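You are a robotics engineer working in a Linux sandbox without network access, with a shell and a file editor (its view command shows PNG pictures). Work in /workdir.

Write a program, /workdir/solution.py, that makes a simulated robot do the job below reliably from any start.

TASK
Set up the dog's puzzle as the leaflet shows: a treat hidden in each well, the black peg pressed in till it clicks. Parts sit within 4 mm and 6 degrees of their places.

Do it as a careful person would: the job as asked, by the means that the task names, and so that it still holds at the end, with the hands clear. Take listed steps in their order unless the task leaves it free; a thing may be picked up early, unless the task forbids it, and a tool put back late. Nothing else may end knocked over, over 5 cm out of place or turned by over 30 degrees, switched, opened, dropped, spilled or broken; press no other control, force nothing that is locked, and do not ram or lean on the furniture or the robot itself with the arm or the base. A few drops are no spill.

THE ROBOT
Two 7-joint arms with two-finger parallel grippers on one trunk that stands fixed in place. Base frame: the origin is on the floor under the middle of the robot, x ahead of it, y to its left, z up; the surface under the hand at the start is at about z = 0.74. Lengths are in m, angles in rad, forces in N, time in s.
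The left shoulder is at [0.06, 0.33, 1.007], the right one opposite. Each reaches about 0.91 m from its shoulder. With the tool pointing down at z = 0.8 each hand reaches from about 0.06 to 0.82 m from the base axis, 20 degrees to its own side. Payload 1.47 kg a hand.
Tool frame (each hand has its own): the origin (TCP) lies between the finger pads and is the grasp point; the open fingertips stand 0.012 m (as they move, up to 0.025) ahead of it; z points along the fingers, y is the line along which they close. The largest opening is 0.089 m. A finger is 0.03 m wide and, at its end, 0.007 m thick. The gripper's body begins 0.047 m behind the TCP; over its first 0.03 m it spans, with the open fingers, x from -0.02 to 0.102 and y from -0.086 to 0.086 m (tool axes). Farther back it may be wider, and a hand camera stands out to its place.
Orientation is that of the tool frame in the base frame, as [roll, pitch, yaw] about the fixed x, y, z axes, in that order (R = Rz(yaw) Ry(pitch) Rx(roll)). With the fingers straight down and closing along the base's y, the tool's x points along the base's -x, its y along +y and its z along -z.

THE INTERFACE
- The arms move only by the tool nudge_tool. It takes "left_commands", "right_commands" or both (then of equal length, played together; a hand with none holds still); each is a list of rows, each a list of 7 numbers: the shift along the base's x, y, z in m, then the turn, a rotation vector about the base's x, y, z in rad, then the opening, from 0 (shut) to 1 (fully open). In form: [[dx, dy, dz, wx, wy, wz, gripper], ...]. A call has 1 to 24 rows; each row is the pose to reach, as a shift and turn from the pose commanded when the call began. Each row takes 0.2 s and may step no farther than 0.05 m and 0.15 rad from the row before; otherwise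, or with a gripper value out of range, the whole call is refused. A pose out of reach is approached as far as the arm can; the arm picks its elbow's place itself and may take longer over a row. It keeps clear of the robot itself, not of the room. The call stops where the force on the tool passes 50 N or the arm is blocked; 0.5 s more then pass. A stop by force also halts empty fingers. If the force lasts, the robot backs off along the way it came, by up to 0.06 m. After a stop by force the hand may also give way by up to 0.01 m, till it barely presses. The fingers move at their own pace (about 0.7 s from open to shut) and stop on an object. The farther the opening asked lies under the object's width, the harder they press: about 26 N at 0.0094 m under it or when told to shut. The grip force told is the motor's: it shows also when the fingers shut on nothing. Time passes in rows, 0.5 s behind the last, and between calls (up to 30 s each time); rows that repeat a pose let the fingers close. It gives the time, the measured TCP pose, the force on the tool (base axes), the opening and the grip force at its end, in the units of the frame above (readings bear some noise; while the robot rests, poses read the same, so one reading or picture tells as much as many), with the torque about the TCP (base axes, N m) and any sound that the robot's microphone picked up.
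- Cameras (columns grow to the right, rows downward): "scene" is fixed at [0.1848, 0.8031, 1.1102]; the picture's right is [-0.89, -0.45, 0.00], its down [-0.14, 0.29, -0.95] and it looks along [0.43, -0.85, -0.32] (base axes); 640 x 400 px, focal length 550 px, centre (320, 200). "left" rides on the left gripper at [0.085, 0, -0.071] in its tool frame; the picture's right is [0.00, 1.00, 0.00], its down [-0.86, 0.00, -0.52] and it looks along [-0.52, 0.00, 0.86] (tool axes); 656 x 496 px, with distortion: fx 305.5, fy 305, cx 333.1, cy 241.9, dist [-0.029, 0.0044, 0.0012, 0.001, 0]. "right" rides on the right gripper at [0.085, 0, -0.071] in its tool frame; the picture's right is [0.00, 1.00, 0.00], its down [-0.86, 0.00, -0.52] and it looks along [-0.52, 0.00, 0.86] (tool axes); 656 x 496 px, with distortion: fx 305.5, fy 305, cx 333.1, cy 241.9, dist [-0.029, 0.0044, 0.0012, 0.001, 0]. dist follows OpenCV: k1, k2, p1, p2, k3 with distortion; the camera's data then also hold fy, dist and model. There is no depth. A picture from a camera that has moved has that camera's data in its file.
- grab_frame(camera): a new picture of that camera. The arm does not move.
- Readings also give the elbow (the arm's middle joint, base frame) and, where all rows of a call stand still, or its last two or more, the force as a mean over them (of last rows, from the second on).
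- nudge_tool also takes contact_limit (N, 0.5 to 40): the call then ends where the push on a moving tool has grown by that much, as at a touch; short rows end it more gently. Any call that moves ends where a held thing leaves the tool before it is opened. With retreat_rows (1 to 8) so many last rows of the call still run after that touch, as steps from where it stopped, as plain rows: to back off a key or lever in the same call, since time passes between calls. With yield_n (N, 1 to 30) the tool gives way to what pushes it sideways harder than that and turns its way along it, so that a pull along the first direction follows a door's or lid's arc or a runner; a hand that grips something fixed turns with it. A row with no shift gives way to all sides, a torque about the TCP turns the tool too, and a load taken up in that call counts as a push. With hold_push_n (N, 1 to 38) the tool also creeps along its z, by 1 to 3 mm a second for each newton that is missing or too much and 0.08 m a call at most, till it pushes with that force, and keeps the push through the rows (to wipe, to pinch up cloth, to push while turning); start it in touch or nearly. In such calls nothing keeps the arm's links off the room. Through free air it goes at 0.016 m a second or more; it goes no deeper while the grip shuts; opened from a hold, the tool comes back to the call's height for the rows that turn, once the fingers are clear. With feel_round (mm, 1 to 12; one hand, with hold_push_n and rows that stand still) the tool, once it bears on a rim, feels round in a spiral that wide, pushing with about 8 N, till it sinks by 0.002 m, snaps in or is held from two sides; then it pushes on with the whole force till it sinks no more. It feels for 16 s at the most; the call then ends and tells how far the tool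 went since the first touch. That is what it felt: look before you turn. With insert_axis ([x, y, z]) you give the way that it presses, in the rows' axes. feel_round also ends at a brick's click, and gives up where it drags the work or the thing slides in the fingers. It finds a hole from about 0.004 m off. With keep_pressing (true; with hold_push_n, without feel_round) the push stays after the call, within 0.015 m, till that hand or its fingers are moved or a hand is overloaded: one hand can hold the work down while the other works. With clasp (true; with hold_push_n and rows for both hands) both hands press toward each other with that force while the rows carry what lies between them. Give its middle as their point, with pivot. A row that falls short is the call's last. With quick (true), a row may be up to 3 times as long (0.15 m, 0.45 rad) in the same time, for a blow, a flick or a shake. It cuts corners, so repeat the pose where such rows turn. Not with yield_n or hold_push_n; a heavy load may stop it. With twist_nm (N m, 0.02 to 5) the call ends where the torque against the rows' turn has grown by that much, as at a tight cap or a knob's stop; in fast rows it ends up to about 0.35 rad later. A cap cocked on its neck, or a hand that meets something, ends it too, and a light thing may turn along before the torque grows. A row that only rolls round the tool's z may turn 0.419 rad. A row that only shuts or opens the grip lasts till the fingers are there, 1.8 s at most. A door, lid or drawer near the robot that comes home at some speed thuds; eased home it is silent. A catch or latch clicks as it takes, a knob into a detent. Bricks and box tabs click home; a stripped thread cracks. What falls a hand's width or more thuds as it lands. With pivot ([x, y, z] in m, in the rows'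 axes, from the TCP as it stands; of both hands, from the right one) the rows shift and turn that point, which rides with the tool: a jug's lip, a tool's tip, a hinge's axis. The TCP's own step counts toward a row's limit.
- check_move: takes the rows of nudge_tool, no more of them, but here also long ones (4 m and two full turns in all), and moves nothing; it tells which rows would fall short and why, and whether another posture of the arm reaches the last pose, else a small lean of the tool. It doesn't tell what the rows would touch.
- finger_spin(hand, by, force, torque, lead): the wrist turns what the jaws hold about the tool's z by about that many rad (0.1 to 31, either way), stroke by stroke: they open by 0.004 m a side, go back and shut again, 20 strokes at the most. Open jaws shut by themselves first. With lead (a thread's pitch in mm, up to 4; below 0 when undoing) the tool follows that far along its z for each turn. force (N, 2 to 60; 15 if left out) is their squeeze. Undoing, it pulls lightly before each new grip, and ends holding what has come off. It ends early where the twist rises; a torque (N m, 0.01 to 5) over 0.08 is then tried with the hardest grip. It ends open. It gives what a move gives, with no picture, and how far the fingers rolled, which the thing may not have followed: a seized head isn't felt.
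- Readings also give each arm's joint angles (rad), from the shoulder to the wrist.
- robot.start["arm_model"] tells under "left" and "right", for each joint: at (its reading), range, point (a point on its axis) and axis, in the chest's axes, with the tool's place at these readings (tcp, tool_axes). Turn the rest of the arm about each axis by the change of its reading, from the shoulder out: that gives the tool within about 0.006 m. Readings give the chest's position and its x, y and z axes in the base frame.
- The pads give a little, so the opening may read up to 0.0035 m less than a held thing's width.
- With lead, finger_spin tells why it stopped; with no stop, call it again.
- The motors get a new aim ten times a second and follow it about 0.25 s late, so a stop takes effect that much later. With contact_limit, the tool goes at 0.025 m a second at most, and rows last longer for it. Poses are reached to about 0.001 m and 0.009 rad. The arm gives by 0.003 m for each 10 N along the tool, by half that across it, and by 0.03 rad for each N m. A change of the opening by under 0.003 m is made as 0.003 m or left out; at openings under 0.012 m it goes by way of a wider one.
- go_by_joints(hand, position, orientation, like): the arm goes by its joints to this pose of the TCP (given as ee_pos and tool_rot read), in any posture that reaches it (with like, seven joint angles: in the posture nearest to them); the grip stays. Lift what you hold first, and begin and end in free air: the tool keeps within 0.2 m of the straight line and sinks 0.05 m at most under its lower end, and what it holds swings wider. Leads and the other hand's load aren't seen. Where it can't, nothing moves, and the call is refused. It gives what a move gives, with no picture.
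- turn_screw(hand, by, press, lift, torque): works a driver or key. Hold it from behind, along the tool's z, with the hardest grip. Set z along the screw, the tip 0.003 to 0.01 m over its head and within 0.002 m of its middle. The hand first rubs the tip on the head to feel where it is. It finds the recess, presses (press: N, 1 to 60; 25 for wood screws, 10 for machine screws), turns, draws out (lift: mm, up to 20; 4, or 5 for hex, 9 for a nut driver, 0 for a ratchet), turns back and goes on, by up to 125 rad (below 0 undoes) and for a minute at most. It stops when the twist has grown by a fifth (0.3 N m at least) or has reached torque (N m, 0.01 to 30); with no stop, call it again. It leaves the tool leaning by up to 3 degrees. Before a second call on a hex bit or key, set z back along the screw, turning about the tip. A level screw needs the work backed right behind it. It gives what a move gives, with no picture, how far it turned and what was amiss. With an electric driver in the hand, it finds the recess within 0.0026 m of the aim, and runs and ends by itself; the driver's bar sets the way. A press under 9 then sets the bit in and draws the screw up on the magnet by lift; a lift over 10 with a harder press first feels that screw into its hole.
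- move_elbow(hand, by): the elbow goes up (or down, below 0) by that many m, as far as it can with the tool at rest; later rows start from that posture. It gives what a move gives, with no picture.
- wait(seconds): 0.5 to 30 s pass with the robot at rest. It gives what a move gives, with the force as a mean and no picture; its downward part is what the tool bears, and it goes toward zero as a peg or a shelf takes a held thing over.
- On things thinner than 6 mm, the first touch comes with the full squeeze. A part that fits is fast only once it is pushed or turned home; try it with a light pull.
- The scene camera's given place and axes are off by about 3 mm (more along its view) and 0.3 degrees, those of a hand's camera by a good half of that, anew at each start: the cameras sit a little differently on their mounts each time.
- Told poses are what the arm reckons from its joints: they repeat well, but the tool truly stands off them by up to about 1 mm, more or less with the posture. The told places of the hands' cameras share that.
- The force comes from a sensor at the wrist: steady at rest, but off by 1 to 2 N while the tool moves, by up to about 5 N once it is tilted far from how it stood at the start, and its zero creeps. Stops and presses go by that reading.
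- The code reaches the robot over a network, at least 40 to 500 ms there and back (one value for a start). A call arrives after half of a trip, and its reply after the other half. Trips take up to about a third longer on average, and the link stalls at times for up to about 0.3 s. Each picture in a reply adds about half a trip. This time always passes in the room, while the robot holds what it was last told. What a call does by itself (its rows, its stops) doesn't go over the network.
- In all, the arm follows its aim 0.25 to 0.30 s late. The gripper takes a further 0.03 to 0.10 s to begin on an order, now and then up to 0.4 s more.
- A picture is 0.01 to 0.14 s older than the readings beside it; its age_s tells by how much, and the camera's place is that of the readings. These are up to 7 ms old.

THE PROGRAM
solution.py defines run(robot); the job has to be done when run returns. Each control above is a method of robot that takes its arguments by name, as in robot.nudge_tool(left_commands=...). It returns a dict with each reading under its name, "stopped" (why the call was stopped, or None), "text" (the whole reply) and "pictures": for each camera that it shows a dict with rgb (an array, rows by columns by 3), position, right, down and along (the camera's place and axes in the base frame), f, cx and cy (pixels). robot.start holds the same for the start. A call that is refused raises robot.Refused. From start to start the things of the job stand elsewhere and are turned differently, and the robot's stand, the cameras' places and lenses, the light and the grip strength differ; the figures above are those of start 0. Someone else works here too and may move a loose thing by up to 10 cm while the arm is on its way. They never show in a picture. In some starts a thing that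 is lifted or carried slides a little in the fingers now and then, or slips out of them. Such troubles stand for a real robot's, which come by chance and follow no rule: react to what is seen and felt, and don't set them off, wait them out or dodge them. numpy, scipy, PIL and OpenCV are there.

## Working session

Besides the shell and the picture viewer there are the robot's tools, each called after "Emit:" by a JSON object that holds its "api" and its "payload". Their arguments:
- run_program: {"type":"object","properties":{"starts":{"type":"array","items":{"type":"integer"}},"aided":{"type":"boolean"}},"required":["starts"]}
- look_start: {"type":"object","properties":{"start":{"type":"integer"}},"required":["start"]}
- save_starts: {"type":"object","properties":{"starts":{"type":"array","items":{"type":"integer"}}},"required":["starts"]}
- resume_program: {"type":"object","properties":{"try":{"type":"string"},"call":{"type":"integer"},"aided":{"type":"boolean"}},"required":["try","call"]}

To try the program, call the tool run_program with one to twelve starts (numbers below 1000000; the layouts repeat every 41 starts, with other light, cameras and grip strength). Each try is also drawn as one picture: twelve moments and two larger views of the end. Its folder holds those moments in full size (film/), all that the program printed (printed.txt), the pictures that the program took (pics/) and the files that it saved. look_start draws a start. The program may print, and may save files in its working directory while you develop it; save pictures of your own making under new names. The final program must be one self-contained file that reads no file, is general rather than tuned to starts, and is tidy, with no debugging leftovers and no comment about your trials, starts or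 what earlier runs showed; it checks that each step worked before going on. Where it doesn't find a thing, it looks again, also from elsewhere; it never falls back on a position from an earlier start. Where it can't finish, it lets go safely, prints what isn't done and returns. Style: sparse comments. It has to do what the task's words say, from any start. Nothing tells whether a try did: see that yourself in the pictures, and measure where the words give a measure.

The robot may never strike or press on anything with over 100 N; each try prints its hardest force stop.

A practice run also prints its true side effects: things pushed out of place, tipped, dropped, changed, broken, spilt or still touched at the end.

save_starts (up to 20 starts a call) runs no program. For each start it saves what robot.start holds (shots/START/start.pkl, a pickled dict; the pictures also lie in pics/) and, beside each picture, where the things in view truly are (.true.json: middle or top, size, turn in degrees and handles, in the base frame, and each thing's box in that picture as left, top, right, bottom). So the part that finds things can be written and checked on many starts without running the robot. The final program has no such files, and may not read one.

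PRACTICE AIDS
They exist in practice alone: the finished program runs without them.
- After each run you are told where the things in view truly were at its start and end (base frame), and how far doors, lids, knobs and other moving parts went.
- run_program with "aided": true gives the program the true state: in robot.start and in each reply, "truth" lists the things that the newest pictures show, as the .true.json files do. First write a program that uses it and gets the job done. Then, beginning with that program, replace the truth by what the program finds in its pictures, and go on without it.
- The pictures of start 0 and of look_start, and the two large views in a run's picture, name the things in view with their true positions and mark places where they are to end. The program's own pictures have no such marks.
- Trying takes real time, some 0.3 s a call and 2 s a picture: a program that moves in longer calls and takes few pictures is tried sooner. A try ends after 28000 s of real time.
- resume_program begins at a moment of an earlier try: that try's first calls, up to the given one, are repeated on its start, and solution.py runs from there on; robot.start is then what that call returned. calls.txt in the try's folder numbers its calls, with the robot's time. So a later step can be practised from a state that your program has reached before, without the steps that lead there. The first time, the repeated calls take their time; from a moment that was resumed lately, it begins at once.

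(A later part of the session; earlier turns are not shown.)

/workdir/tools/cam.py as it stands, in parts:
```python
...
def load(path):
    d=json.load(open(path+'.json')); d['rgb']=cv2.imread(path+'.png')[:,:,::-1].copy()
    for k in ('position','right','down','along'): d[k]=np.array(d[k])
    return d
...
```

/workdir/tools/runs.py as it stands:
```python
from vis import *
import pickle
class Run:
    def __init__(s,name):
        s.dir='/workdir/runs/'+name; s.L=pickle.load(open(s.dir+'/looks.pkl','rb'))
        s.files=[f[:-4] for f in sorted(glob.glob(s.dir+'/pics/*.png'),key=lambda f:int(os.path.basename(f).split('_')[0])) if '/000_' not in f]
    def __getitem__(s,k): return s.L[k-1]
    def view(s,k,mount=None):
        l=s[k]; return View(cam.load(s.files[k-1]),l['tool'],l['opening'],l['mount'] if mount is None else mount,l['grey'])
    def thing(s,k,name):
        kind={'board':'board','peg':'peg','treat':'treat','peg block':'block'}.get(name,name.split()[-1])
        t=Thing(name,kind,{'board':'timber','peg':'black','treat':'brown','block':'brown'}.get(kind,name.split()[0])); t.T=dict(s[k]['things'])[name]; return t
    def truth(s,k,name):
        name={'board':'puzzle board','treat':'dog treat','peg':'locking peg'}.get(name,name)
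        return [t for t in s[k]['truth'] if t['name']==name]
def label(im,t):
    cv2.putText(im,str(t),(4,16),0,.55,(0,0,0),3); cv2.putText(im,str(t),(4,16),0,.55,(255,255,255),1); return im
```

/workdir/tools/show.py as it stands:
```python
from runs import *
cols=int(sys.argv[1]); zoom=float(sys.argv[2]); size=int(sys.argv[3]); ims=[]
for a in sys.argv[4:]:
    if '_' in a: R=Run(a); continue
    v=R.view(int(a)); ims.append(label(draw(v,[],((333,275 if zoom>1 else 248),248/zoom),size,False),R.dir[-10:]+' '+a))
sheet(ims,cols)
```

```bash
cd /workdir; for r in runs/0*_start*; do echo == $r; grep -h "grip<take\|grip<set_down\|grip<bring\|grip<hover" $r/printed.txt | awk '{for(i=1;i<=NF;i++) if($i=="op" && $(i+1)<19) printf "%s:%s ", $1, $(i+1)}'; echo; done; cat shots/0/pics/000_left.true.json | python -c "
import json,sys
d=json.load(sys.stdin)
for t in (d if isinstance(d,list) else d['things']):
    if 'treat' in t['name']: print(t)
"
```

```text
== runs/002_start1

== runs/003_start0

== runs/004_start0

== runs/005_start0

== runs/006_start0

== runs/007_start0
#27:15.2 #41:13.7 #44:0.0 
== runs/007_start1
#33:15.6 #47:15.2 #61:15.2 
== runs/007_start2
#34:13.5 #48:14.4 #62:14.1 #226:0.0 #316:14.4 #330:14.4 #344:13.2 
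== runs/008_start2

== runs/009_start2

== runs/010_start2

== runs/011_start0
#31:15.2 #45:13.7 #51:13.3 #56:13.3 #68:13.7 #224:15.2 #238:14.0 #252:14.0 
== runs/011_start1
#39:15.2 #45:15.2 #50:15.2 #71:15.2 #77:14.9 #86:15.2 #92:14.9 
== runs/011_start2
#38:13.5 #54:14.7 #60:14.4 #80:14.1 #85:0.0 #201:14.4 #215:14.4 #229:13.2 
== runs/011_start3
#31:13.2 #45:13.2 #59:14.7 #65:14.5 #241:13.7 #255:13.2 #269:14.1 
{'name': 'dog treat', 'centre': [0.597, 0.268, 0.752], 'size': [0.017, 0.017, 0.016], 'yaw': -93.0, 'tilt': 0, 'foot_top_z': [0.744, 0.76], 'box': [396, 253, 411, 269]}
{'name': 'dog treat', 'centre': [0.606, 0.224, 0.752], 'size': [0.017, 0.017, 0.016], 'yaw': -86.0, 'tilt': 0, 'foot_top_z': [0.744, 0.76], 'box': [366, 258, 379, 274]}
{'name': 'dog treat', 'centre': [0.615, 0.18, 0.752], 'size': [0.017, 0.017, 0.016], 'yaw': -79.0, 'tilt': 0, 'foot_top_z': [0.744, 0.76], 'box': [335, 263, 348, 279]}
{'name': 'dog treat', 'centre': [0.642, 0.278, 0.752], 'size': [0.017, 0.017, 0.016], 'yaw': -72.0, 'tilt': 0, 'foot_top_z': [0.744, 0.76], 'box': [399, 277, 413, 294]}
{'name': 'dog treat', 'centre': [0.651, 0.234, 0.752], 'size': [0.017, 0.017, 0.016], 'yaw': -65.0, 'tilt': 0, 'foot_top_z': [0.744, 0.76], 'box': [369, 282, 384, 298]}
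{'name': 'dog treat', 'centre': [0.66, 0.189, 0.752], 'size': [0.017, 0.017, 0.016], 'yaw': -58.0, 'tilt': 0, 'foot_top_z': [0.744, 0.76], 'box': [340, 287, 355, 303]}
{'name': 'treat dish', 'centre': [0.628, 0.229, 0.746], 'size': [0.15, 0.1, 0.012], 'yaw': -78.0, 'tilt': 0, 'foot_top_z': [0.74, 0.752], 'box': [318, 239, 426, 309]}grep: runs/002_start1/printed.txt: No such file or directory
```

```bash
cd /workdir/tools; python -c "
from runs import *
for n in range(4):
    R=Run('011_start%d'%n)
    keys=set()
    for l in R.L:
        for t in l['truth']: keys|=set(t)
    print(keys)
    print([ (t['centre'],t['size'],t['tilt']) for t in R.L[-1]['truth'] if 'dog treat' in t['name']])
"; cd ..; grep -h "heard" runs/011_start*/printed.txt | cut -c1-250; grep -n "feel_round" runs/011_start*/printed.txt | cut -c1-520
```

```text
{'centre', 'size', 'tilt', 'name', 'yaw', 'foot_top_z'}
[([0.584, -0.067, 0.755], [0.017, 0.017, 0.016], 0), ([0.497, -0.085, 0.755], [0.017, 0.017, 0.016], 90), ([0.504, -0.185, 0.755], [0.017, 0.017, 0.016], 90), ([0.584, 0.032, 0.755], [0.017, 0.017, 0.016], 0), ([0.598, -0.161, 0.755], [0.017, 0.017, 0.016], 0), ([0.505, -0.132, 0.755], [0.017, 0.017, 0.016], 0)]
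{'centre', 'size', 'tilt', 'name', 'yaw', 'foot_top_z'}
[([0.637, 0.33, 0.752], [0.017, 0.017, 0.016], 0), ([0.412, 0.041, 0.755], [0.017, 0.017, 0.016], 90), ([0.31, 0.006, 0.753], [0.017, 0.017, 0.016], 90), ([0.681, 0.317, 0.752], [0.017, 0.017, 0.016], 0), ([0.667, 0.273, 0.752], [0.017, 0.017, 0.016], 0), ([0.356, 0.024, 0.755], [0.017, 0.017, 0.016], 0)]
{'centre', 'size', 'tilt', 'name', 'yaw', 'foot_top_z'}
[([0.504, -0.057, 0.755], [0.017, 0.017, 0.016], 0), ([0.608, 0.007, 0.753], [0.017, 0.017, 0.016], 90), ([0.606, -0.054, 0.755], [0.017, 0.017, 0.016], 0), ([0.509, 0.04, 0.755], [0.017, 0.017, 0.016], 0), ([0.507, -0.148, 0.755], [0.017, 0.017, 0.016], 0), ([0.607, 0.061, 0.755], [0.017, 0.017, 0.016], 0)]
{'centre', 'size', 'tilt', 'name', 'yaw', 'foot_top_z'}
[([0.502, -0.045, 0.755], [0.017, 0.017, 0.016], 0), ([0.631, 0.022, 0.755], [0.017, 0.017, 0.016], 0), ([0.593, -0.074, 0.755], [0.017, 0.017, 0.016], 0), ([0.534, 0.045, 0.755], [0.017, 0.017, 0.016], 0), ([0.468, -0.135, 0.755], [0.017, 0.017, 0.016], 0), ([0.612, -0.024, 0.755], [0.017, 0.017, 0.016], 0)]
#217 t468 r press<lock {'hold_push_n': 26, 'insert_axis': [0, 0, -1], 'yield_n': 2} [496.3 -44.  823. ] F [-3.1, -2.0, 23.2] op 0.0 {'heard': 'snap'}
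#194 t367 r press<lock {'hold_push_n': 26, 'insert_axis': [0, 0, -1], 'yield_n': 2} [605.2 -82.9 822.9] F [-2.3, -1.4, 21.4] op 0.0 {'heard': 'snap'}
#234 t460 r press<lock {'hold_push_n': 26, 'insert_axis': [0, 0, -1], 'yield_n': 2} [ 582.  -104.4  823.1] F [-1.6, -0.8, 24.2] op 0.0 {'heard': 'snap'}
runs/011_start0/printed.txt:92:#57 t120 l set_down<bring {'hold_push_n': 8, 'insert_axis': [0, 0, -1], 'feel_round': 4} [ 506.8 -133.3  797. ] F [0.3, 0.2, 1.2] op 12.7 {'stopped': 'stopped in row 3 (left hand): it sank and bears again, or is held from two sides', 'the left tool went since the first touch': [-0.0032, 0.0016, -0.0062]}
runs/011_start0/printed.txt:298:#208 t449 r set_down<bring {'hold_push_n': 8, 'insert_axis': [0, 0, -1], 'feel_round': 4} [482.1 -45.1 815.6] F [0.4, 0.8, 0.3] op 23.7 {'stopped': 'stopped in row 3 (right hand): it sank and bears again, or is held from two sides', 'the right tool went since the first touch': [0.0003, -0.001, -0.0084]}
runs/011_start0/printed.txt:397:#278 t579 l set_down<bring {'hold_push_n': 8, 'insert_axis': [0, 0, -1], 'feel_round': 4} [586.3  29.7 808.9] F [0.9, 0.2, 0.0] op 20.8 {'stopped': 'stopped in row 3 (left hand): it sank and bears again, or is held from two sides', 'the left tool went since the first touch': [-0.0011, 0.0008, -0.0052]}
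runs/011_start0/printed.txt:467:#332 t686 r set_down<bring {'hold_push_n': 8, 'insert_axis': [0, 0, -1], 'feel_round': 4} [589.8 -67.1 814.9] F [1.1, 0.2, 0.2] op 20.4 {'stopped': 'stopped in row 3 (right hand): it sank and bears again, or is held from two sides', 'the right tool went since the first touch': [-0.0023, -0.001, -0.0059]}
runs/011_start1/printed.txt:79:#51 t126 l set_down<bring {'hold_push_n': 8, 'insert_axis': [0, 0, -1], 'feel_round': 4} [364.7  47.1 797.5] F [0.1, -0.1, 1.0] op 14.9 {'stopped': 'stopped in row 3 (left hand): it sank and bears again, or is held from two sides', 'the left tool went since the first touch': [-0.0018, 0.0033, -0.0062]}
runs/011_start1/printed.txt:268:#191 t441 r set_down<bring {'hold_push_n': 8, 'insert_axis': [0, 0, -1], 'feel_round': 4} [441.5  64.6 809.3] F [0.6, 0.0, 0.5] op 23.6 {'stopped': 'stopped in row 3 (right hand): it sank and bears again, or is held from two sides', 'the right tool went since the first touch': [0.0002, 0.0005, -0.006]}
runs/011_start2/printed.txt:265:#185 t349 r set_down<bring {'hold_push_n': 8, 'insert_axis': [0, 0, -1], 'feel_round': 4} [585.7 -83.3 810.1] F [0.5, -0.3, 2.7] op 23.7 {'stopped': 'stopped in row 3 (right hand): it sank and bears again, or is held from two sides', 'the right tool went since the first touch': [-0.0021, -0.0003, -0.0143]}
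runs/011_start2/printed.txt:434:#301 t571 r set_down<bring {'hold_push_n': 8, 'insert_axis': [0, 0, -1], 'feel_round': 4} [508.1 -54.5 813.7] F [-0.1, -1.2, 1.3] op 20.7 {'stopped': 'stopped in row 3 (right hand): it sank and bears again, or is held from two sides', 'the right tool went since the first touch': [-0.0018, -0.0009, -0.0055]}
runs/011_start2/printed.txt:464:#323 t607 l set_down<bring {'hold_push_n': 8, 'insert_axis': [0, 0, -1], 'feel_round': 4} [509.1  39.9 809.2] F [0.4, 0.1, 0.3] op 20.7 {'stopped': 'stopped in row 3 (left hand): it sank and bears again, or is held from two sides', 'the left tool went since the first touch': [-0.001, 0.001, -0.0059]}
runs/011_start3/printed.txt:247:#173 t340 r set_down<bring {'hold_push_n': 8, 'insert_axis': [0, 0, -1], 'feel_round': 4} [ 594.3 -115.6  807.5] F [0.4, 0.1, -0.3] op 23.5 {'stopped': 'stopped in row 3 (right hand): it sank and bears again, or is held from two sides', 'the right tool went since the first touch': [-0.0001, 0.0004, -0.0036]}
runs/011_start3/printed.txt:477:#338 t708 l set_down<bring {'hold_push_n': 8, 'insert_axis': [0, 0, -1], 'feel_round': 4} [ 461.9 -132.7  809.1] F [0.3, -0.6, 1.2] op 20.8 {'stopped': 'stopped in row 3 (left hand): it sank and bears again, or is held from two sides', 'the left tool went since the first touch': [-0.0003, 0.0011, -0.0055]}
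runs/011_start3/printed.txt:553:#393 t814 r set_down<bring {'hold_push_n': 8, 'insert_axis': [0, 0, -1], 'feel_round': 4} [501.9 -44.3 815. ] F [-0.3, 0.8, 0.4] op 20.8 {'stopped': 'stopped in row 3 (right hand): it sank and bears again, or is held from two sides', 'the right tool went since the first touch': [-0.0007, -0.0001, -0.0059]}
runs/011_start3/printed.txt:590:#420 t861 r set_down<bring {'hold_push_n': 8, 'insert_axis': [0, 0, -1], 'feel_round': 4} [502.3 -44.  815.6] F [0.1, 0.5, 0.7] op 20.8 {'stopped': 'stopped in row 3 (right hand): it sank and bears again, or is held from two sides', 'the right tool went since the first touch': [-0.0002, 0.0001, -0.005]}
```

```bash
cd /workdir/tools; python show.py 3 2.2 480 011_start0 12 15 16 13 17 19; cat vis.py
```

```text
import sys,json,glob,os
sys.path.insert(0,'/workdir/tools')
import cam
exec(compile(''.join(open(f).read() for f in sorted(glob.glob('/workdir/src/[a-y]_*.py'))),'/workdir/solution.py','exec'))
NOM=np.eye(4); NOM[:3,:3]=np.array([[0,1,0],[-.856,0,-.517],[-.517,0,.856]]).T; NOM[:3,3]=[0.0847,0,-0.0702]
def view(path,opening=.0888,grey=None,mount=np.zeros(6)):
    p=cam.load(path); T=frame(p['position']); T[:3,:3]=np.array([p['right'],p['down'],p['along']]).T
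    return View(p,T@inverse(NOM),opening,mount,grey)
def draw(v,items=(),crop=None,size=400,hand=True):
    im=np.clip(v.rgb[:,:,::-1]*125,0,255).astype(np.uint8); M=np.array([[1.,0,0],[0,1,0]])
    if crop is not None:
        c,h=crop; s=size/(2*h); M=np.array([[s,0,size/2-s*c[0]],[0,s,size/2-s*c[1]]]); im=cv2.warpAffine(im,M,(size,size),flags=cv2.INTER_CUBIC)
    im=np.ascontiguousarray(im)
    if hand:
        for k in cv2.findContours(v.hand.astype(np.uint8),cv2.RETR_LIST,1)[0]: cv2.polylines(im,[(k[:,0]*M[0,0]+M[:,2]).astype(np.int32)],True,(0,160,255),1)
    for th,T in items:
        for c,sd,ps in th.outlines:
            P,n=v.outline([apply(T,p) for p in ps],.0007)
            for u in v.project(P)*M[0,0]+M[:,2]:
                if 0<=u[0]<im.shape[1]-1 and 0<=u[1]<im.shape[0]-1: im[int(u[1]+.5),int(u[0]+.5)]=(255,255,255)
    return im
def sheet(ims,cols,name='a'):
    ims=list(ims); ims+=[ims[0]*0]*(-len(ims)%cols)
    cv2.imwrite(f'/workdir/view/{name}.png',np.vstack([np.hstack(ims[i:i+cols]) for i in range(0,len(ims),cols)]))
np.set_printoptions(precision=2,suppress=True,linewidth=200)
```

View /workdir/view/a.png

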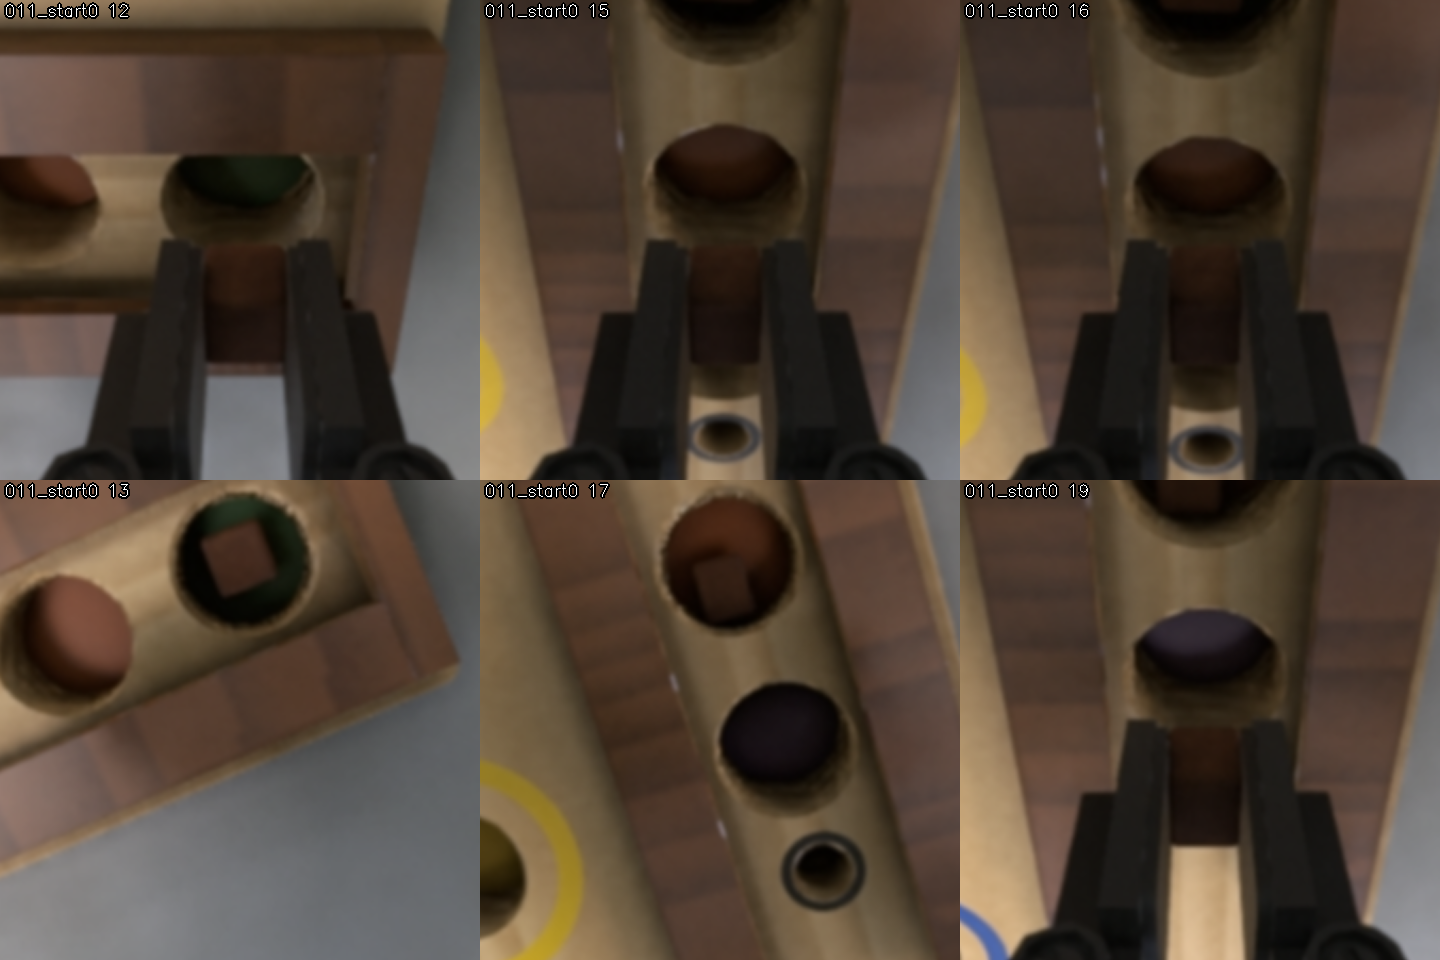

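```bash
cd /workdir; sed -n 60,160p runs/011_start1/printed.txt | cut -c1-230 | grep -v "take<bring  \|rise<\|straighten"
```

```text
    sight True [0.87] treat [614.57 242.1  751.65] yaw 73.2 lean 0.0 | err [-0.43 -0.9  -0.35] yaw -107.0 tilt 0
#38 t96 l take<bring {'contact_limit': 4} [614.  242.3 776.4] F [0.0, -0.1, -0.1] op 29.6 
#39 t98 l grip<take  [614.2 242.4 776.7] F [-0.2, 0.3, 0.2] op 15.2 
#40 t101 l bring<fill {'contact_limit': 8} [614.  242.4 806.6] F [0.1, 0.0, -0.1] op 15.2 
#41 t104 l hover<set_down  [365.6  44.5 831.1] F [0.1, 0.2, -0.1] op 15.2 
#42 LOOK 14 left hover<set_down
    sight_load (1.00 28) grip [ 0.36  0.   20.93] axis [-0. -0. -1.] treat [365.93  44.32 805.67] yaw 76.2 lean 0.3 | err [-1.07 -0.68 -1.33] yaw -104.0 tilt 0
    track_board (0.92 520) {0.97} board [462.56 -25.89 762.94] yaw -14.0 lean 0.0 | err [ 0.56  0.11 -0.06] yaw -14.0 tilt 0
#43 t107 l set_down<bring  [366.8  44.3 809.2] F [0.2, -0.1, -0.2] op 15.2 
#44 t109 l set_down<bring {'contact_limit': 4} [367.3  44.2 803.7] F [0.2, -0.1, -0.2] op 15.2 {'stopped': 'stopped in row 6 (left hand): the force on the tool changed by as much as was asked'}
#45 t110 l grip<set_down  [367.3  44.1 803.7] F [0.0, 0.0, -0.1] op 15.2 
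#46 t113 l set_down<bring  [366.8  44.4 829.4] F [0.4, 0.1, 0.0] op 15.2 
#47 LOOK 15 left set_down<bring
    sight_load (1.00 29) grip [ 0.54 -0.   20.33] axis [-0. -0. -1.] treat [367.36  44.17 804.57] yaw 76.2 lean 0.3 | err [-0.64  0.17 -0.43] yaw -104.0 tilt 0
    track_board (0.91 521) {0.96} board [462.71 -25.95 762.9 ] yaw -14.0 lean 0.0 | err [ 0.71  0.05 -0.1 ] yaw -14.0 tilt 0
#48 t115 l set_down<bring  [366.2  44.7 808.5] F [0.1, 0.3, 0.1] op 15.2 
#49 t117 l set_down<bring {'contact_limit': 4} [366.4  44.  803.6] F [0.4, 0.0, 0.5] op 15.2 {'stopped': 'stopped in row 6 (left hand): the force on the tool changed by as much as was asked'}
#50 t119 l grip<set_down  [366.3  44.  803.6] F [0.2, 0.2, 0.1] op 15.2 
#51 t126 l set_down<bring {'hold_push_n': 8, 'insert_axis': [0, 0, -1], 'feel_round': 4} [364.7  47.1 797.5] F [0.1, -0.1, 1.0] op 14.9 {'stopped': 'stopped in row 3 (left hand): it sank and bears again, or is held from two sides'
#52 t127 l set_down<bring  [364.7  47.  797.5] F [0.0, 0.0, 0.6] op 14.9 
#53 t133 l grip<release  [364.7  47.  797.6] F [-0.1, -0.3, 0.5] op 17.2 
#55 t138 l view_of<check_well  [320.7  32.5 844.3] F [0.4, -0.1, -0.5] op 88.8 
#57 LOOK 16 left view_of<check_well
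    track_board (0.04 30) {0.03} board [462.71 -25.95 762.9 ] yaw -14.0 lean 0.0 | err [ 27.71 -23.95  -0.1 ] yaw 9.0 tilt 0
Trying again: the board is not where it was
#59 t146 l park<view_of  [ 360.4  460.6 1000. ] F [0.1, 0.0, -0.4] op 88.8 
#61 t152 r view_of<find_board  [425.7 -53.6 994.1] F [0.0, -0.8, 0.3] op 88.8 
#62 LOOK 17 right view_of<find_board
    track_board (0.90 1322) {0.92} board [435.21  -1.97 762.67] yaw 8.3 lean 0.0 | err [ 0.21  0.03 -0.33] yaw 9.0 tilt 0
#63 t156 r park<view_of  [ 360.2 -460.3  999.5] F [0.3, -0.1, 0.0] op 88.8 
#64 t160 l view_of<check_well  [271.3  20.  843.3] F [0.9, 0.4, 0.0] op 88.8 
#66 LOOK 18 left view_of<check_well
    track_board (0.98 718) {0.98} board [435.62  -1.82 762.84] yaw 8.6 lean 0.0 | err [ 0.62  0.18 -0.16] yaw 9.0 tilt 0
    holds_treat True green <0.64>
    count_treats ['green'] 5
    plan left treat cost 1.62 [0.66 0.23 0.78 1.65 0.   0.  ]
#68 LOOK 19 left take<bring
    sight True [0.93] treat [659.68 229.03 751.7 ] yaw 4.1 lean 0.0 | err [ 0.68 -0.97 -0.3 ] yaw -86.0 tilt 0
#70 t172 l take<bring {'contact_limit': 4} [660.  229.  777.5] F [0.1, 0.7, 1.6] op 29.6 
#71 t174 l grip<take  [659.9 228.9 777.7] F [1.2, 0.4, 2.5] op 15.2 
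#72 t177 l bring<fill {'contact_limit': 8} [659.6 228.7 807.3] F [-0.2, -0.1, -0.6] op 15.2 
#73 t181 l hover<set_down  [370.3  34.3 831.2] F [0.4, 0.4, -0.2] op 15.2 
#74 LOOK 20 left hover<set_down
    sight_load (1.00 29) grip [ 0.33  0.   21.58] axis [ 0. -0. -1.] treat [370.61  34.38 805.12] yaw -81.3 lean 0.1 | err [-0.39  0.38 -0.88] yaw -171.0 tilt 0
    track_board (0.92 625) {0.98} board [435.14  -2.52 762.92] yaw 8.6 lean 0.1 | err [ 0.14 -0.52 -0.08] yaw 9.0 tilt 0
#75 t183 l set_down<bring  [369.5  33.1 809.8] F [0.1, 0.3, -0.4] op 15.2 
#76 t186 l set_down<bring {'contact_limit': 4} [370.   32.8 803.8] F [0.2, 0.0, 0.1] op 14.9 {'stopped': 'stopped in row 6 (left hand): the force on the tool changed by as much as was asked'}
#77 t187 l grip<set_down  [370.   32.7 803.8] F [0.1, -0.1, -0.1] op 14.9 
#78 t188 l grip<release  [370.   32.7 803.8] F [0.2, -0.1, -0.2] op 24.0 
#80 t193 l view_of<check_well  [322.3  21.9 843.1] F [0.4, 0.4, -0.4] op 88.8 
#81 LOOK 21 left view_of<check_well
    track_board (0.98 849) {0.98} board [435.79  -2.03 762.72] yaw 8.6 lean 0.0 | err [ 0.79 -0.03 -0.28] yaw 9.0 tilt 0
    holds_treat True orange <0.45>
    count_treats ['green', 'orange'] 4
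    plan left treat cost 1.40 [0.63 0.28 0.78 1.14 0.   0.  ]
#83 LOOK 22 left take<bring
    sight True [0.94] treat [624.08 285.79 751.42] yaw -25.5 lean 0.0 | err [ 1.08 -1.21 -0.58] yaw -115.0 tilt 0
#85 t202 l take<bring {'contact_limit': 4} [623.4 285.9 775.9] F [0.1, 0.2, -0.3] op 29.6 
#86 t204 l grip<take  [623.5 285.9 776.1] F [0.0, 0.3, -0.3] op 15.2 
#87 t206 l bring<fill {'contact_limit': 8} [623.4 286.  806.4] F [-0.1, 0.1, 0.1] op 15.2 
#88 t210 l hover<set_down  [420.3  41.6 829.6] F [0.0, -0.4, 0.2] op 15.2 
#89 LOOK 23 left hover<set_down
    sight_load (1.00 29) grip [ 0.18  0.   19.51] axis [ 0.  0. -1.] treat [420.47  41.62 805.59] yaw 8.7 lean 0.1 | err [-0.53 -0.38 -0.41] yaw -172.0 tilt 0
    track_board (0.91 666) {0.89} board [435.51  -2.12 763.17] yaw 8.5 lean 0.0 | err [ 0.51 -0.12  0.17] yaw 9.0 tilt 0
#90 t213 l set_down<bring  [421.1  41.2 808.3] F [-0.2, 0.2, -0.1] op 15.2 
#91 t215 l set_down<bring {'contact_limit': 4} [421.4  40.9 803.8] F [-0.1, 0.2, 0.1] op 14.9 {'stopped': 'stopped in row 5 (left hand): the force on the tool changed by as much as was asked'}
#92 t216 l grip<set_down  [421.5  40.9 803.9] F [0.0, 0.3, 0.1] op 14.9 
#93 t218 l set_down<bring  [421.6  41.  828.6] F [-0.4, 0.0, -0.1] op 14.9 
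#94 LOOK 24 left set_down<bring
    sight_load (1.00 28) grip [ 0.37  0.   19.61] axis [ 0.  0. -1.] treat [421.95  41.07 804.49] yaw 8.3 lean 0.2 | err [-0.05  0.07  0.49] yaw -172.0 tilt 0
    track_board (0.89 656) {0.89} board [435.59  -2.41 763.11] yaw 8.5 lean 0.0 | err [ 0.59 -0.41  0.11] yaw 9.0 tilt 0
#95 t221 l set_down<bring  [420.3  41.  808.3] F [0.0, 0.1, 0.2] op 14.9 
#96 t223 l set_down<bring {'contact_limit': 4} [421.   40.8 799. ] F [0.0, -0.1, -0.1] op 14.9 
#97 t229 l grip<release  [421.   40.8 799.3] F [0.0, 0.1, 0.8] op 19.2 
#99 t234 l view_of<check_well  [376.5  25.1 848.5] F [0.6, 0.1, -0.2] op 88.8 
Trying again: the left hand was held up
#101 t237 l view_of<check_well  [375.4  25.4 842.7] F [0.2, 0.2, -0.3] op 88.8 
#102 LOOK 25 left view_of<check_well
    track_board (0.96 851) {0.92} board [430.63  -3.21 762.88] yaw 16.7 lean 0.0 | err [ 0.63 -0.21 -0.12] yaw 17.0 tilt 0
    holds_treat True purple <0.60>
    count_treats ['green', 'orange', 'purple'] 3
    plan right green slider cost 0.80 [ 0.55 -0.47  0.78 -0.79  0.    0.  ]
#103 t242 l park<take  [ 359.2  460.1 1000. ] F [0.2, -0.4, -0.2] op 88.8 
#106 LOOK 26 right take<bring
    sight True [0.93] green slider [ 549.12 -462.66  756.19] yaw 105.7 lean 0.0 | err [ 0.12  0.34 -0.81] yaw -74.0 tilt 0
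```

```bash
cd /workdir; sed -n 60,140p runs/011_start2/printed.txt | cut -c1-230 | grep -v "take<bring  \|rise<\|straighten"; echo; sed -n 92,108p runs/011_start3/printed.txt | cut -c1-230
```

```text
#37 t81 l take<bring {'contact_limit': 4} [721.5 202.8 776.6] F [0.3, 0.6, -0.4] op 29.7 
#38 t82 l grip<take  [721.5 202.8 776.6] F [0.1, 0.3, -0.2] op 13.5 
#39 t84 l bring<fill {'contact_limit': 8} [721.2 203.  806.8] F [0.1, 0.2, -0.3] op 13.5 
#40 t88 l hover<set_down  [598.4 -77.8 831.1] F [-0.3, 0.2, 0.0] op 13.5 
#41 LOOK 14 left hover<set_down
    sight_load (0.88 22) grip [-0.45  0.   19.76] axis [-0.2   0.   -0.98] treat [598.77 -77.83 806.93] yaw -0.8 lean 11.2 | err [0.77 0.17 0.93] yaw -91.0 tilt 0
    track_board (0.94 1039) {0.88} board [553.29 -85.79 762.66] yaw -90.8 lean 0.0 | err [ 0.29 -0.79 -0.34] yaw -91.0 tilt 0
#42 t90 l set_down<bring  [603.2 -78.2 807.1] F [0.4, 0.4, -0.1] op 13.5 
#43 t92 l set_down<bring {'contact_limit': 4} [603.1 -78.4 799.5] F [-0.9, 0.5, 2.4] op 13.5 
#44 t93 l grip<release  [603.1 -78.8 799.6] F [0.4, -0.6, 2.5] op 23.1 
Trying again: the left hand found no way
#47 t100 l view_of<check_well  [603.1 -30.5 843.6] F [0.1, 0.2, -1.3] op 88.8 
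#49 LOOK 15 left view_of<check_well
    track_board (0.93 796) {0.87} board [553.23 -85.22 762.74] yaw -90.7 lean 0.1 | err [ 0.23 -0.22 -0.26] yaw -91.0 tilt 0
    holds_treat True purple <0.82>
    count_treats ['purple'] 5
    plan left treat cost 0.97 [ 0.71  0.25  0.78 -1.48  0.    0.  ]
#51 LOOK 16 left take<bring
    sight True [0.90] treat [710.35 246.91 751.61] yaw 6.8 lean 0.0 | err [ 0.35 -0.09 -0.39] yaw -83.0 tilt 0
#53 t109 l take<bring {'contact_limit': 4} [710.5 246.5 775.9] F [-0.1, 0.2, 0.1] op 29.7 
#54 t110 l grip<take  [710.5 246.5 776.1] F [-0.3, 0.2, -0.2] op 14.7 
#55 t112 l bring<fill {'contact_limit': 8} [710.6 247.1 806.4] F [0.1, 0.0, -0.4] op 14.4 
#56 t116 l hover<set_down  [598.7 -27.4 830.1] F [0.3, 0.4, -0.6] op 14.4 
#57 LOOK 17 left hover<set_down
    sight_load (1.00 28) grip [-0.51 -0.   20.25] axis [ 0.  0. -1.] treat [598.76 -26.94 805.34] yaw -0.8 lean 0.3 | err [ 0.76 -0.94 -0.66] yaw -91.0 tilt 0
    track_board (0.94 606) {0.97} board [553.   -85.55 762.77] yaw -90.8 lean 0.1 | err [-0.   -0.55 -0.23] yaw -91.0 tilt 0
#58 t117 l set_down<bring  [599.2 -27.9 808.7] F [0.1, 0.2, -0.1] op 14.4 
#59 t119 l set_down<bring {'contact_limit': 4} [599.4 -28.  803.5] F [-0.3, 0.1, 0.4] op 14.4 {'stopped': 'stopped in row 6 (left hand): the force on the tool changed by as much as was asked'}
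#60 t120 l grip<set_down  [599.5 -28.1 803.5] F [-0.2, 0.0, 0.1] op 14.4 
#61 t122 l set_down<bring  [599.6 -28.  828.4] F [0.0, 0.3, -0.7] op 14.4 
#62 LOOK 18 left set_down<bring
    sight_load (1.00 26) grip [-0.65 -0.   20.16] axis [ 0.  0. -1.] treat [599.66 -27.4  803.74] yaw -0.8 lean 0.3 | err [ 0.66 -0.4  -0.26] yaw -91.0 tilt 0
    track_board (0.94 597) {0.98} board [553.01 -85.54 762.87] yaw -90.8 lean 0.1 | err [ 0.01 -0.54 -0.13] yaw -91.0 tilt 0
#63 t124 l set_down<bring  [598.7 -28.  808. ] F [0.3, 0.6, -0.5] op 14.4 
#64 t126 l set_down<bring {'contact_limit': 4} [599.  -28.  799.7] F [-0.2, 0.2, -0.8] op 14.4 
#65 t127 l grip<release  [599.1 -28.  799.9] F [0.1, 0.1, 0.1] op 21.3 
#67 t131 l view_of<check_well  [599.7  21.2 844.6] F [-0.1, 0.3, -1.2] op 88.8 
#68 LOOK 19 left view_of<check_well
    track_board (0.49 425) {0.02} board [553.01 -85.54 762.87] yaw -90.8 lean 0.1 | err [ -4.99 -30.54  -0.13] yaw -91.0 tilt 0
Trying again: the board is not where it was
#70 t136 l park<view_of  [359.6 459.4 999.9] F [0.0, 0.4, -0.5] op 88.8 
#71 t139 r view_of<find_board  [ 511.6 -105.3  993.8] F [-0.7, -0.8, 1.1] op 88.8 
#72 LOOK 20 right view_of<find_board
    track_board (0.95 1464) {0.96} board [559.85 -54.66 763.1 ] yaw -90.7 lean 0.0 | err [1.85 0.34 0.1 ] yaw -91.0 tilt 0
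#73 t144 r park<view_of  [ 359.9 -459.7 1000.1] F [0.1, -0.4, 0.0] op 88.8 
#74 t148 l view_of<check_well  [603.6  52.1 843.5] F [0.0, 0.4, -1.2] op 88.8 
#75 LOOK 21 left view_of<check_well
    track_board (0.95 813) {0.95} board [558.69 -55.02 762.84] yaw -90.6 lean 0.1 | err [ 0.69 -0.02 -0.16] yaw -91.0 tilt 0
    holds_treat True orange <0.48>
    count_treats ['orange', 'purple'] 4
    plan left treat cost 1.86 [ 0.77  0.21  0.78 -0.97  0.18  0.  ]
#77 LOOK 22 left take<bring
    sight True [0.91] treat [766.07 214.68 751.75] yaw 34.2 lean 0.0 | err [ 0.07 -0.32 -0.25] yaw -55.0 tilt 0
#79 t154 l take<bring {'contact_limit': 4} [766.1 214.7 777.7] F [0.0, 0.0, -1.0] op 29.7 
#80 t156 l grip<take  [766.1 214.7 777.8] F [-0.1, 0.1, -0.9] op 14.1 
#81 t158 l bring<fill {'contact_limit': 8} [766.4 214.8 807.5] F [0.1, 0.0, -1.0] op 14.1 
#82 t161 l hover<set_down  [604.1  54.3 831.6] F [0.1, 0.4, -1.3] op 14.1 
#83 LOOK 23 left hover<set_down
    sight_load (0.52 14) grip [-3.92  0.   21.19] axis [ 0.18  0.   -0.98] treat [604.01  54.3  805.55] yaw -0.6 lean 0.1 | err [ 0.01 -0.7  -0.45] yaw -90.0 tilt 0
    track_board (0.96 585) {0.98} board [558.42 -55.39 762.97] yaw -90.7 lean 0.1 | err [ 0.42 -0.39 -0.03] yaw -91.0 tilt 0
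#84 t162 l set_down<bring  [605.   54.1 810.3] F [0.4, 0.2, -0.4] op 0.0 {'stopped': 'stopped in row 4 (left hand): the held thing left the tool'}
#85 t163 l grip<set_down  [605.   54.1 810.3] F [0.4, 0.3, -0.4] op 0.0 
Trying again: the treat slipped out of the fingers
#87 t167 l view_of<check_well  [599.8 102.5 843.2] F [0.0, -0.1, -1.6] op 88.8 
#88 LOOK 24 left view_of<check_well
    track_board (0.98 717) {0.99} board [558.64 -54.91 762.71] yaw -90.6 lean 0.0 | err [ 0.64  0.09 -0.29] yaw -91.0 tilt 0
    holds_treat True green <0.47>
    count_treats ['green', 'orange', 'purple'] 3
    plan right green slider cost 0.87 [ 0.71 -0.19  0.78 -0.79  0.    0.  ]
#89 t171 l park<take  [359.9 459.6 999.8] F [0.0, 0.1, -0.9] op 88.8 

#55 t110 l take<bring  [696.1 220.8 825.6] F [0.3, 0.3, -0.2] op 29.6 
#56 LOOK 17 left take<bring
    sight True [0.97] treat [695.32 219.82 752.02] yaw -5.7 lean 0.0 | err [ 0.32 -0.18  0.02] yaw -96.0 tilt 0
#57 t112 l take<bring  [695.8 219.3 798.5] F [-0.1, 0.2, 0.1] op 29.6 
#58 t114 l take<bring {'contact_limit': 4} [695.5 220.  776.5] F [0.2, 0.2, 0.0] op 29.6 
#59 t116 l grip<take  [695.4 220.1 776.6] F [0.1, 0.4, 0.1] op 14.7 
#60 t118 l bring<fill {'contact_limit': 8} [695.1 220.  806.5] F [0.2, 0.3, 0.1] op 14.7 
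#61 t121 l hover<set_down  [629.1  24.  830.4] F [0.3, 0.4, -0.2] op 14.7 
#62 LOOK 18 left hover<set_down
    sight_load (0.54 14) grip [-0.24  0.   20.1 ] axis [-0.  0. -1.] treat [629.08  23.72 805.8 ] yaw -20.6 lean 0.1 | err [-0.92 -0.28 -0.2 ] yaw -110.0 tilt 0
    track_board (0.98 623) {0.97} board [549.01 -63.37 763.55] yaw -110.8 lean 0.0 | err [0.01 0.63 0.55] yaw -111.0 tilt 0
#63 t123 l set_down<bring  [630.3  23.9 809.2] F [0.2, 0.3, 0.0] op 14.7 
#64 t125 l set_down<bring {'contact_limit': 4} [631.2  23.8 802.7] F [0.2, 0.1, 0.9] op 14.5 {'stopped': 'stopped in row 6 (left hand): the force on the tool changed by as much as was asked'}
#65 t126 l grip<set_down  [631.2  23.8 802.7] F [0.4, 0.2, 0.5] op 14.5 
#66 t127 l grip<release  [631.1  23.9 803.2] F [-0.6, 0.8, 1.5] op 24.4 
#67 t129 l rise<release  [631.2  23.8 862.9] F [0.1, 0.1, -0.1] op 24.4 
#68 t132 l view_of<check_well  [587.6  -0.3 844. ] F [0.3, 0.3, 0.1] op 88.8 
```

```bash
cd /workdir; sed -n 122,166p runs/011_start0/printed.txt | cut -c1-230 | grep -v "take<bring  \|rise<\|straighten"; echo ......;  sed -n 405,475p runs/011_start0/printed.txt | cut -c1-230 | grep -v "take<bring  \|rise<\|straighten"
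```

```text
    plan right green slider cost 0.89 [ 0.42 -0.4   0.78  2.09  0.    0.  ]
#78 t159 l park<take  [359.4 460.3 999.6] F [0.1, -0.1, 0.0] op 88.4 
#80 LOOK 21 right take<bring
    sight False [0.00] green slider [ 420.89 -402.46  756.22] yaw 80.4 lean 0.0 | err [50.89 18.54 -0.78] yaw 83.0 tilt 0
Trying again: the green slider is not where it was
#82 t166 r view_of<locate  [ 387.7 -436.7  901.4] F [0.3, 0.6, 0.4] op 88.8 
#83 LOOK 22 right view_of<locate
#84 t172 r view_of<examine  [ 370.  -416.2  868.3] F [0.1, 0.5, -0.2] op 88.8 
#86 LOOK 23 right view_of<examine
#87 t180 r view_of<examine  [ 367.3 -424.3  868.3] F [0.0, 0.3, -0.3] op 88.8 
#88 LOOK 24 right view_of<examine
    examine True [0.85] green slider [ 370.09 -420.86  730.32] yaw 82.4 lean 180.0 | err [  0.09   0.14 -26.68] yaw 83.0 tilt 0
    plan None green slider cost inf None
    stages [0.7 0.7 0.7 0.7 0.7 0.7 0.7 0.7 0.7 0.7 0.7 0.7]
    plan None green slider cost inf None
Trying again: there is no way to bring the green slider
#89 t188 r view_of<locate  [ 353.6 -464.8  901.4] F [0.2, 0.8, -0.1] op 88.8 
#91 LOOK 25 right view_of<locate
#92 t197 r view_of<examine  [ 370.9 -417.2  868.8] F [-0.2, 0.5, -0.1] op 88.8 
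#94 LOOK 26 right view_of<examine
#95 t205 r view_of<examine  [ 367.6 -424.9  869.1] F [0.2, 0.5, -0.1] op 88.8 
#96 LOOK 27 right view_of<examine
    examine True [0.84] green slider [ 370.25 -420.88  730.47] yaw 82.3 lean 180.0 | err [  0.25   0.12 -26.53] yaw 83.0 tilt 0
    plan None green slider cost inf None
    stages [0.87 0.87 0.87 0.87 0.87 0.87 0.87 0.87 0.87 0.87 0.87 0.87]
    plan None green slider cost inf None
Trying again: there is no way to bring the green slider
#97 t214 r view_of<locate  [ 334.2 -452.2  901.5] F [0.1, 0.7, -0.1] op 88.8 
#99 LOOK 28 right view_of<locate
#100 t221 r view_of<examine  [ 368.9 -416.3  868.3] F [0.0, 0.3, -0.2] op 88.8 
#102 LOOK 29 right view_of<examine
#103 t229 r view_of<examine  [ 369.3 -425.1  869.3] F [-0.1, 0.6, -0.2] op 88.8 
#104 LOOK 30 right view_of<examine
    examine True [0.89] green slider [ 370.12 -420.86  757.1 ] yaw 82.4 lean 0.0 | err [0.12 0.14 0.1 ] yaw 83.0 tilt 0
    plan right green slider cost 1.36 [ 0.37 -0.42  0.78 -1.05  0.    0.  ]
#106 LOOK 31 right take<bring
    sight True [0.89] green slider [ 369.4 -420.2  755.9] yaw 82.6 lean 0.0 | err [-0.6  0.8 -1.1] yaw 83.0 tilt 0
......
#284 LOOK 63 left take<bring
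    sight True [0.97] yellow lid [447.06 289.42 757.9 ] yaw 0.5 lean 0.0 | err [ 0.06  1.42 -1.1 ] yaw -166.0 tilt 0
#286 t592 l take<bring {'contact_limit': 4} [447.9 289.4 784. ] F [0.4, 0.4, -0.3] op 43.9 
#287 t593 l grip<take  [448.  289.4 784.3] F [0.4, 0.3, 0.1] op 20.8 
#288 t596 l bring<cover {'contact_limit': 8} [448.1 289.4 814.6] F [0.2, 0.4, -0.7] op 20.8 
#289 t600 l hover<set_down  [592.6 -66.  842.9] F [0.5, 0.3, -0.7] op 20.8 
#290 LOOK 64 left hover<set_down
    sight_load (0.82 106) grip [-0.14 -0.07 11.64] axis [ 0.    0.07 -1.  ] yellow lid [593.56 -66.22 817.79] yaw -30.2 lean 3.7 | err [ 1.56  1.78 -1.21] yaw 164.0 tilt 4
    track_board (0.83 506) {0.86} board [542.35 -69.67 762.83] yaw 94.0 lean 0.0 | err [ 0.35  0.33 -0.17] yaw 94.0 tilt 0
#291 t602 l set_down<bring  [592.9 -66.2 820.9] F [0.3, 0.4, -0.6] op 20.8 
#292 t604 l set_down<bring {'contact_limit': 4} [593.  -66.6 809.4] F [0.4, 2.2, -0.7] op 20.8 
#293 t606 l grip<release  [592.9 -66.6 809.5] F [0.2, 0.4, -0.5] op 27.9 
#295 LOOK 65 left cover<insist
    track_board (0.88 743) {0.90} board [542.46 -69.74 762.82] yaw 94.0 lean 0.0 | err [ 0.46  0.26 -0.18] yaw 94.0 tilt 0
    sight False [0.36] yellow lid [592.56 -66.15 784.28] yaw -30.7 lean 0.2 | err [1.56 0.85 0.28] yaw 163.0 tilt 0
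Trying again: the yellow lid does not sit in its ring
#296 t612 l park<view_of  [ 359.3  459.9 1000.4] F [0.3, 0.1, -0.5] op 27.9 
#297 t616 r view_of<locate  [ 565.7 -104.3  901.4] F [0.2, -0.1, -0.6] op 88.8 
#298 LOOK 66 right view_of<locate
#299 t618 r view_of<locate  [ 567.2 -103.9 1021.5] F [0.5, 0.3, -0.4] op 88.8 
#300 LOOK 67 right view_of<locate
#301 t622 r park<view_of  [ 360.1 -460.3  999.3] F [0.3, 0.3, -0.5] op 88.8 
#302 t624 l view_of<locate  [ 416.9  251.4 1001.5] F [0.3, 0.7, -0.5] op 88.8 
#303 LOOK 68 left view_of<locate
#304 t628 l view_of<locate  [ 743.7  247.8 1001.3] F [0.4, 0.6, -0.4] op 88.8 
#305 LOOK 69 left view_of<locate
#306 t631 l park<view_of  [359.7 459.8 999.5] F [0.4, 0.4, -0.5] op 88.8 
#307 t634 r view_of<locate  [ 734.8 -300.9 1001. ] F [0.6, 0.5, -0.7] op 88.8 
#308 LOOK 70 right view_of<locate
#309 t638 r view_of<locate  [ 404.8 -348.1 1000.7] F [0.5, 0.8, -0.8] op 88.8 
#310 LOOK 71 right view_of<locate
#311 t641 r view_of<examine  [581.4 -79.6 902.5] F [0.6, 0.5, -0.2] op 88.8 
#313 LOOK 72 right view_of<examine
#314 t648 r view_of<examine  [584.5 -87.4 901.6] F [0.6, 0.3, -0.8] op 88.8 
#315 LOOK 73 right view_of<examine
    examine True [0.74] yellow lid [591.67 -67.02 790.04] yaw -5.8 lean 0.0 | err [ 0.67 -0.02  6.04] yaw 163.0 tilt 0
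    plan right yellow lid cost 0.16 [ 0.59 -0.07  0.82  1.83  0.    0.  ]
#317 LOOK 74 right take<bring
    sight True [0.83] yellow lid [591.94 -66.5  789.85] yaw -4.3 lean 0.0 | err [0.94 0.5  5.85] yaw 163.0 tilt 0
#319 t656 r take<bring {'contact_limit': 4} [591.5 -66.2 816.2] F [0.3, 0.0, -0.7] op 43.9 
#320 t658 r grip<take  [591.6 -66.1 816.6] F [0.4, 0.3, -0.2] op 20.8 
#321 t660 r bring<cover {'contact_limit': 8} [591.5 -66.2 846.7] F [0.3, 0.4, -0.9] op 20.8 
#322 t662 r hover<set_down  [591.6 -65.8 844.4] F [0.2, 0.3, -0.6] op 20.8 
#323 LOOK 75 right hover<set_down
    sight_load (0.67 83) grip [-1.42  1.07 19.23] axis [ 0.02 -0.02 -1.  ] yellow lid [593.15 -67.1  811.67] yaw -9.2 lean 1.3 | err [ 1.15 -0.1  -0.33] yaw 158.0 tilt 1
    track_board (0.91 548) {0.89} board [542.83 -69.46 763.01] yaw 93.7 lean 0.0 | err [0.83 0.54 0.01] yaw 94.0 tilt 0
#324 t664 r set_down<bring  [592.2 -65.2 828.3] F [0.4, 0.4, -0.8] op 20.8 
#325 t666 r set_down<bring {'contact_limit': 4} [592.1 -65.5 821. ] F [0.2, 0.0, -0.4] op 20.8 {'stopped': 'stopped in row 7 (right hand): the force on the tool changed by as much as was asked'}
#326 t667 r grip<set_down  [592.1 -65.4 821.1] F [0.2, -0.1, -0.5] op 20.8 
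#327 t669 r set_down<bring  [592.  -65.2 848.6] F [0.3, 0.2, -0.8] op 20.8 
#328 LOOK 76 right set_down<bring
    sight_load (0.80 99) grip [-1.29  1.07 19.07] axis [ 0.03 -0.   -1.  ] yellow lid [592.92 -66.1  816.  ] yaw -8.8 lean 0.7 | err [ 0.92 -0.1  -1.  ] yaw 158.0 tilt 1
    track_board (0.90 572) {0.83} board [542.78 -69.48 763.01] yaw 93.7 lean 0.0 | err [0.78 0.52 0.01] yaw 94.0 tilt 0
#329 t671 r set_down<bring  [591.6 -65.5 827.6] F [0.4, 0.3, -0.7] op 20.8 
#330 t673 r set_down<bring {'contact_limit': 4} [591.7 -66.1 820.9] F [0.4, -0.1, -0.8] op 20.8 {'stopped': 'stopped in row 7 (right hand): the force on the tool changed by as much as was asked'}
#331 t674 r grip<set_down  [591.8 -65.9 821. ] F [0.2, -0.2, -0.9] op 20.8 
#332 t686 r set_down<bring {'hold_push_n': 8, 'insert_axis': [0, 0, -1], 'feel_round': 4} [589.8 -67.1 814.9] F [1.1, 0.2, 0.2] op 20.4 {'stopped': 'stopped in row 3 (right hand): it sank and bears again, or is held from two sides
#333 t687 r set_down<bring  [589.8 -67.1 814.9] F [0.7, 0.3, -0.3] op 20.4 
#334 t689 r grip<release  [589.8 -67.  814.9] F [0.3, 0.3, -0.7] op 27.9 
#336 LOOK 77 right cover<insist
    track_board (0.92 677) {0.86} board [542.85 -69.74 762.86] yaw 93.7 lean 0.0 | err [ 0.85  0.26 -0.14] yaw 94.0 tilt 0
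    sight True [0.66] yellow lid [592.51 -68.95 782.15] yaw -6.5 lean 0.3 | err [ 1.51 -1.95 -1.85] yaw 164.0 tilt 0
    plan left red lid cost 2.90 [ 0.87  0.23  0.79 -0.52  0.62  0.  ]
#337 t696 r park<take  [ 360.1 -460.2 1000.1] F [0.6, 0.6, -1.1] op 27.9 
```

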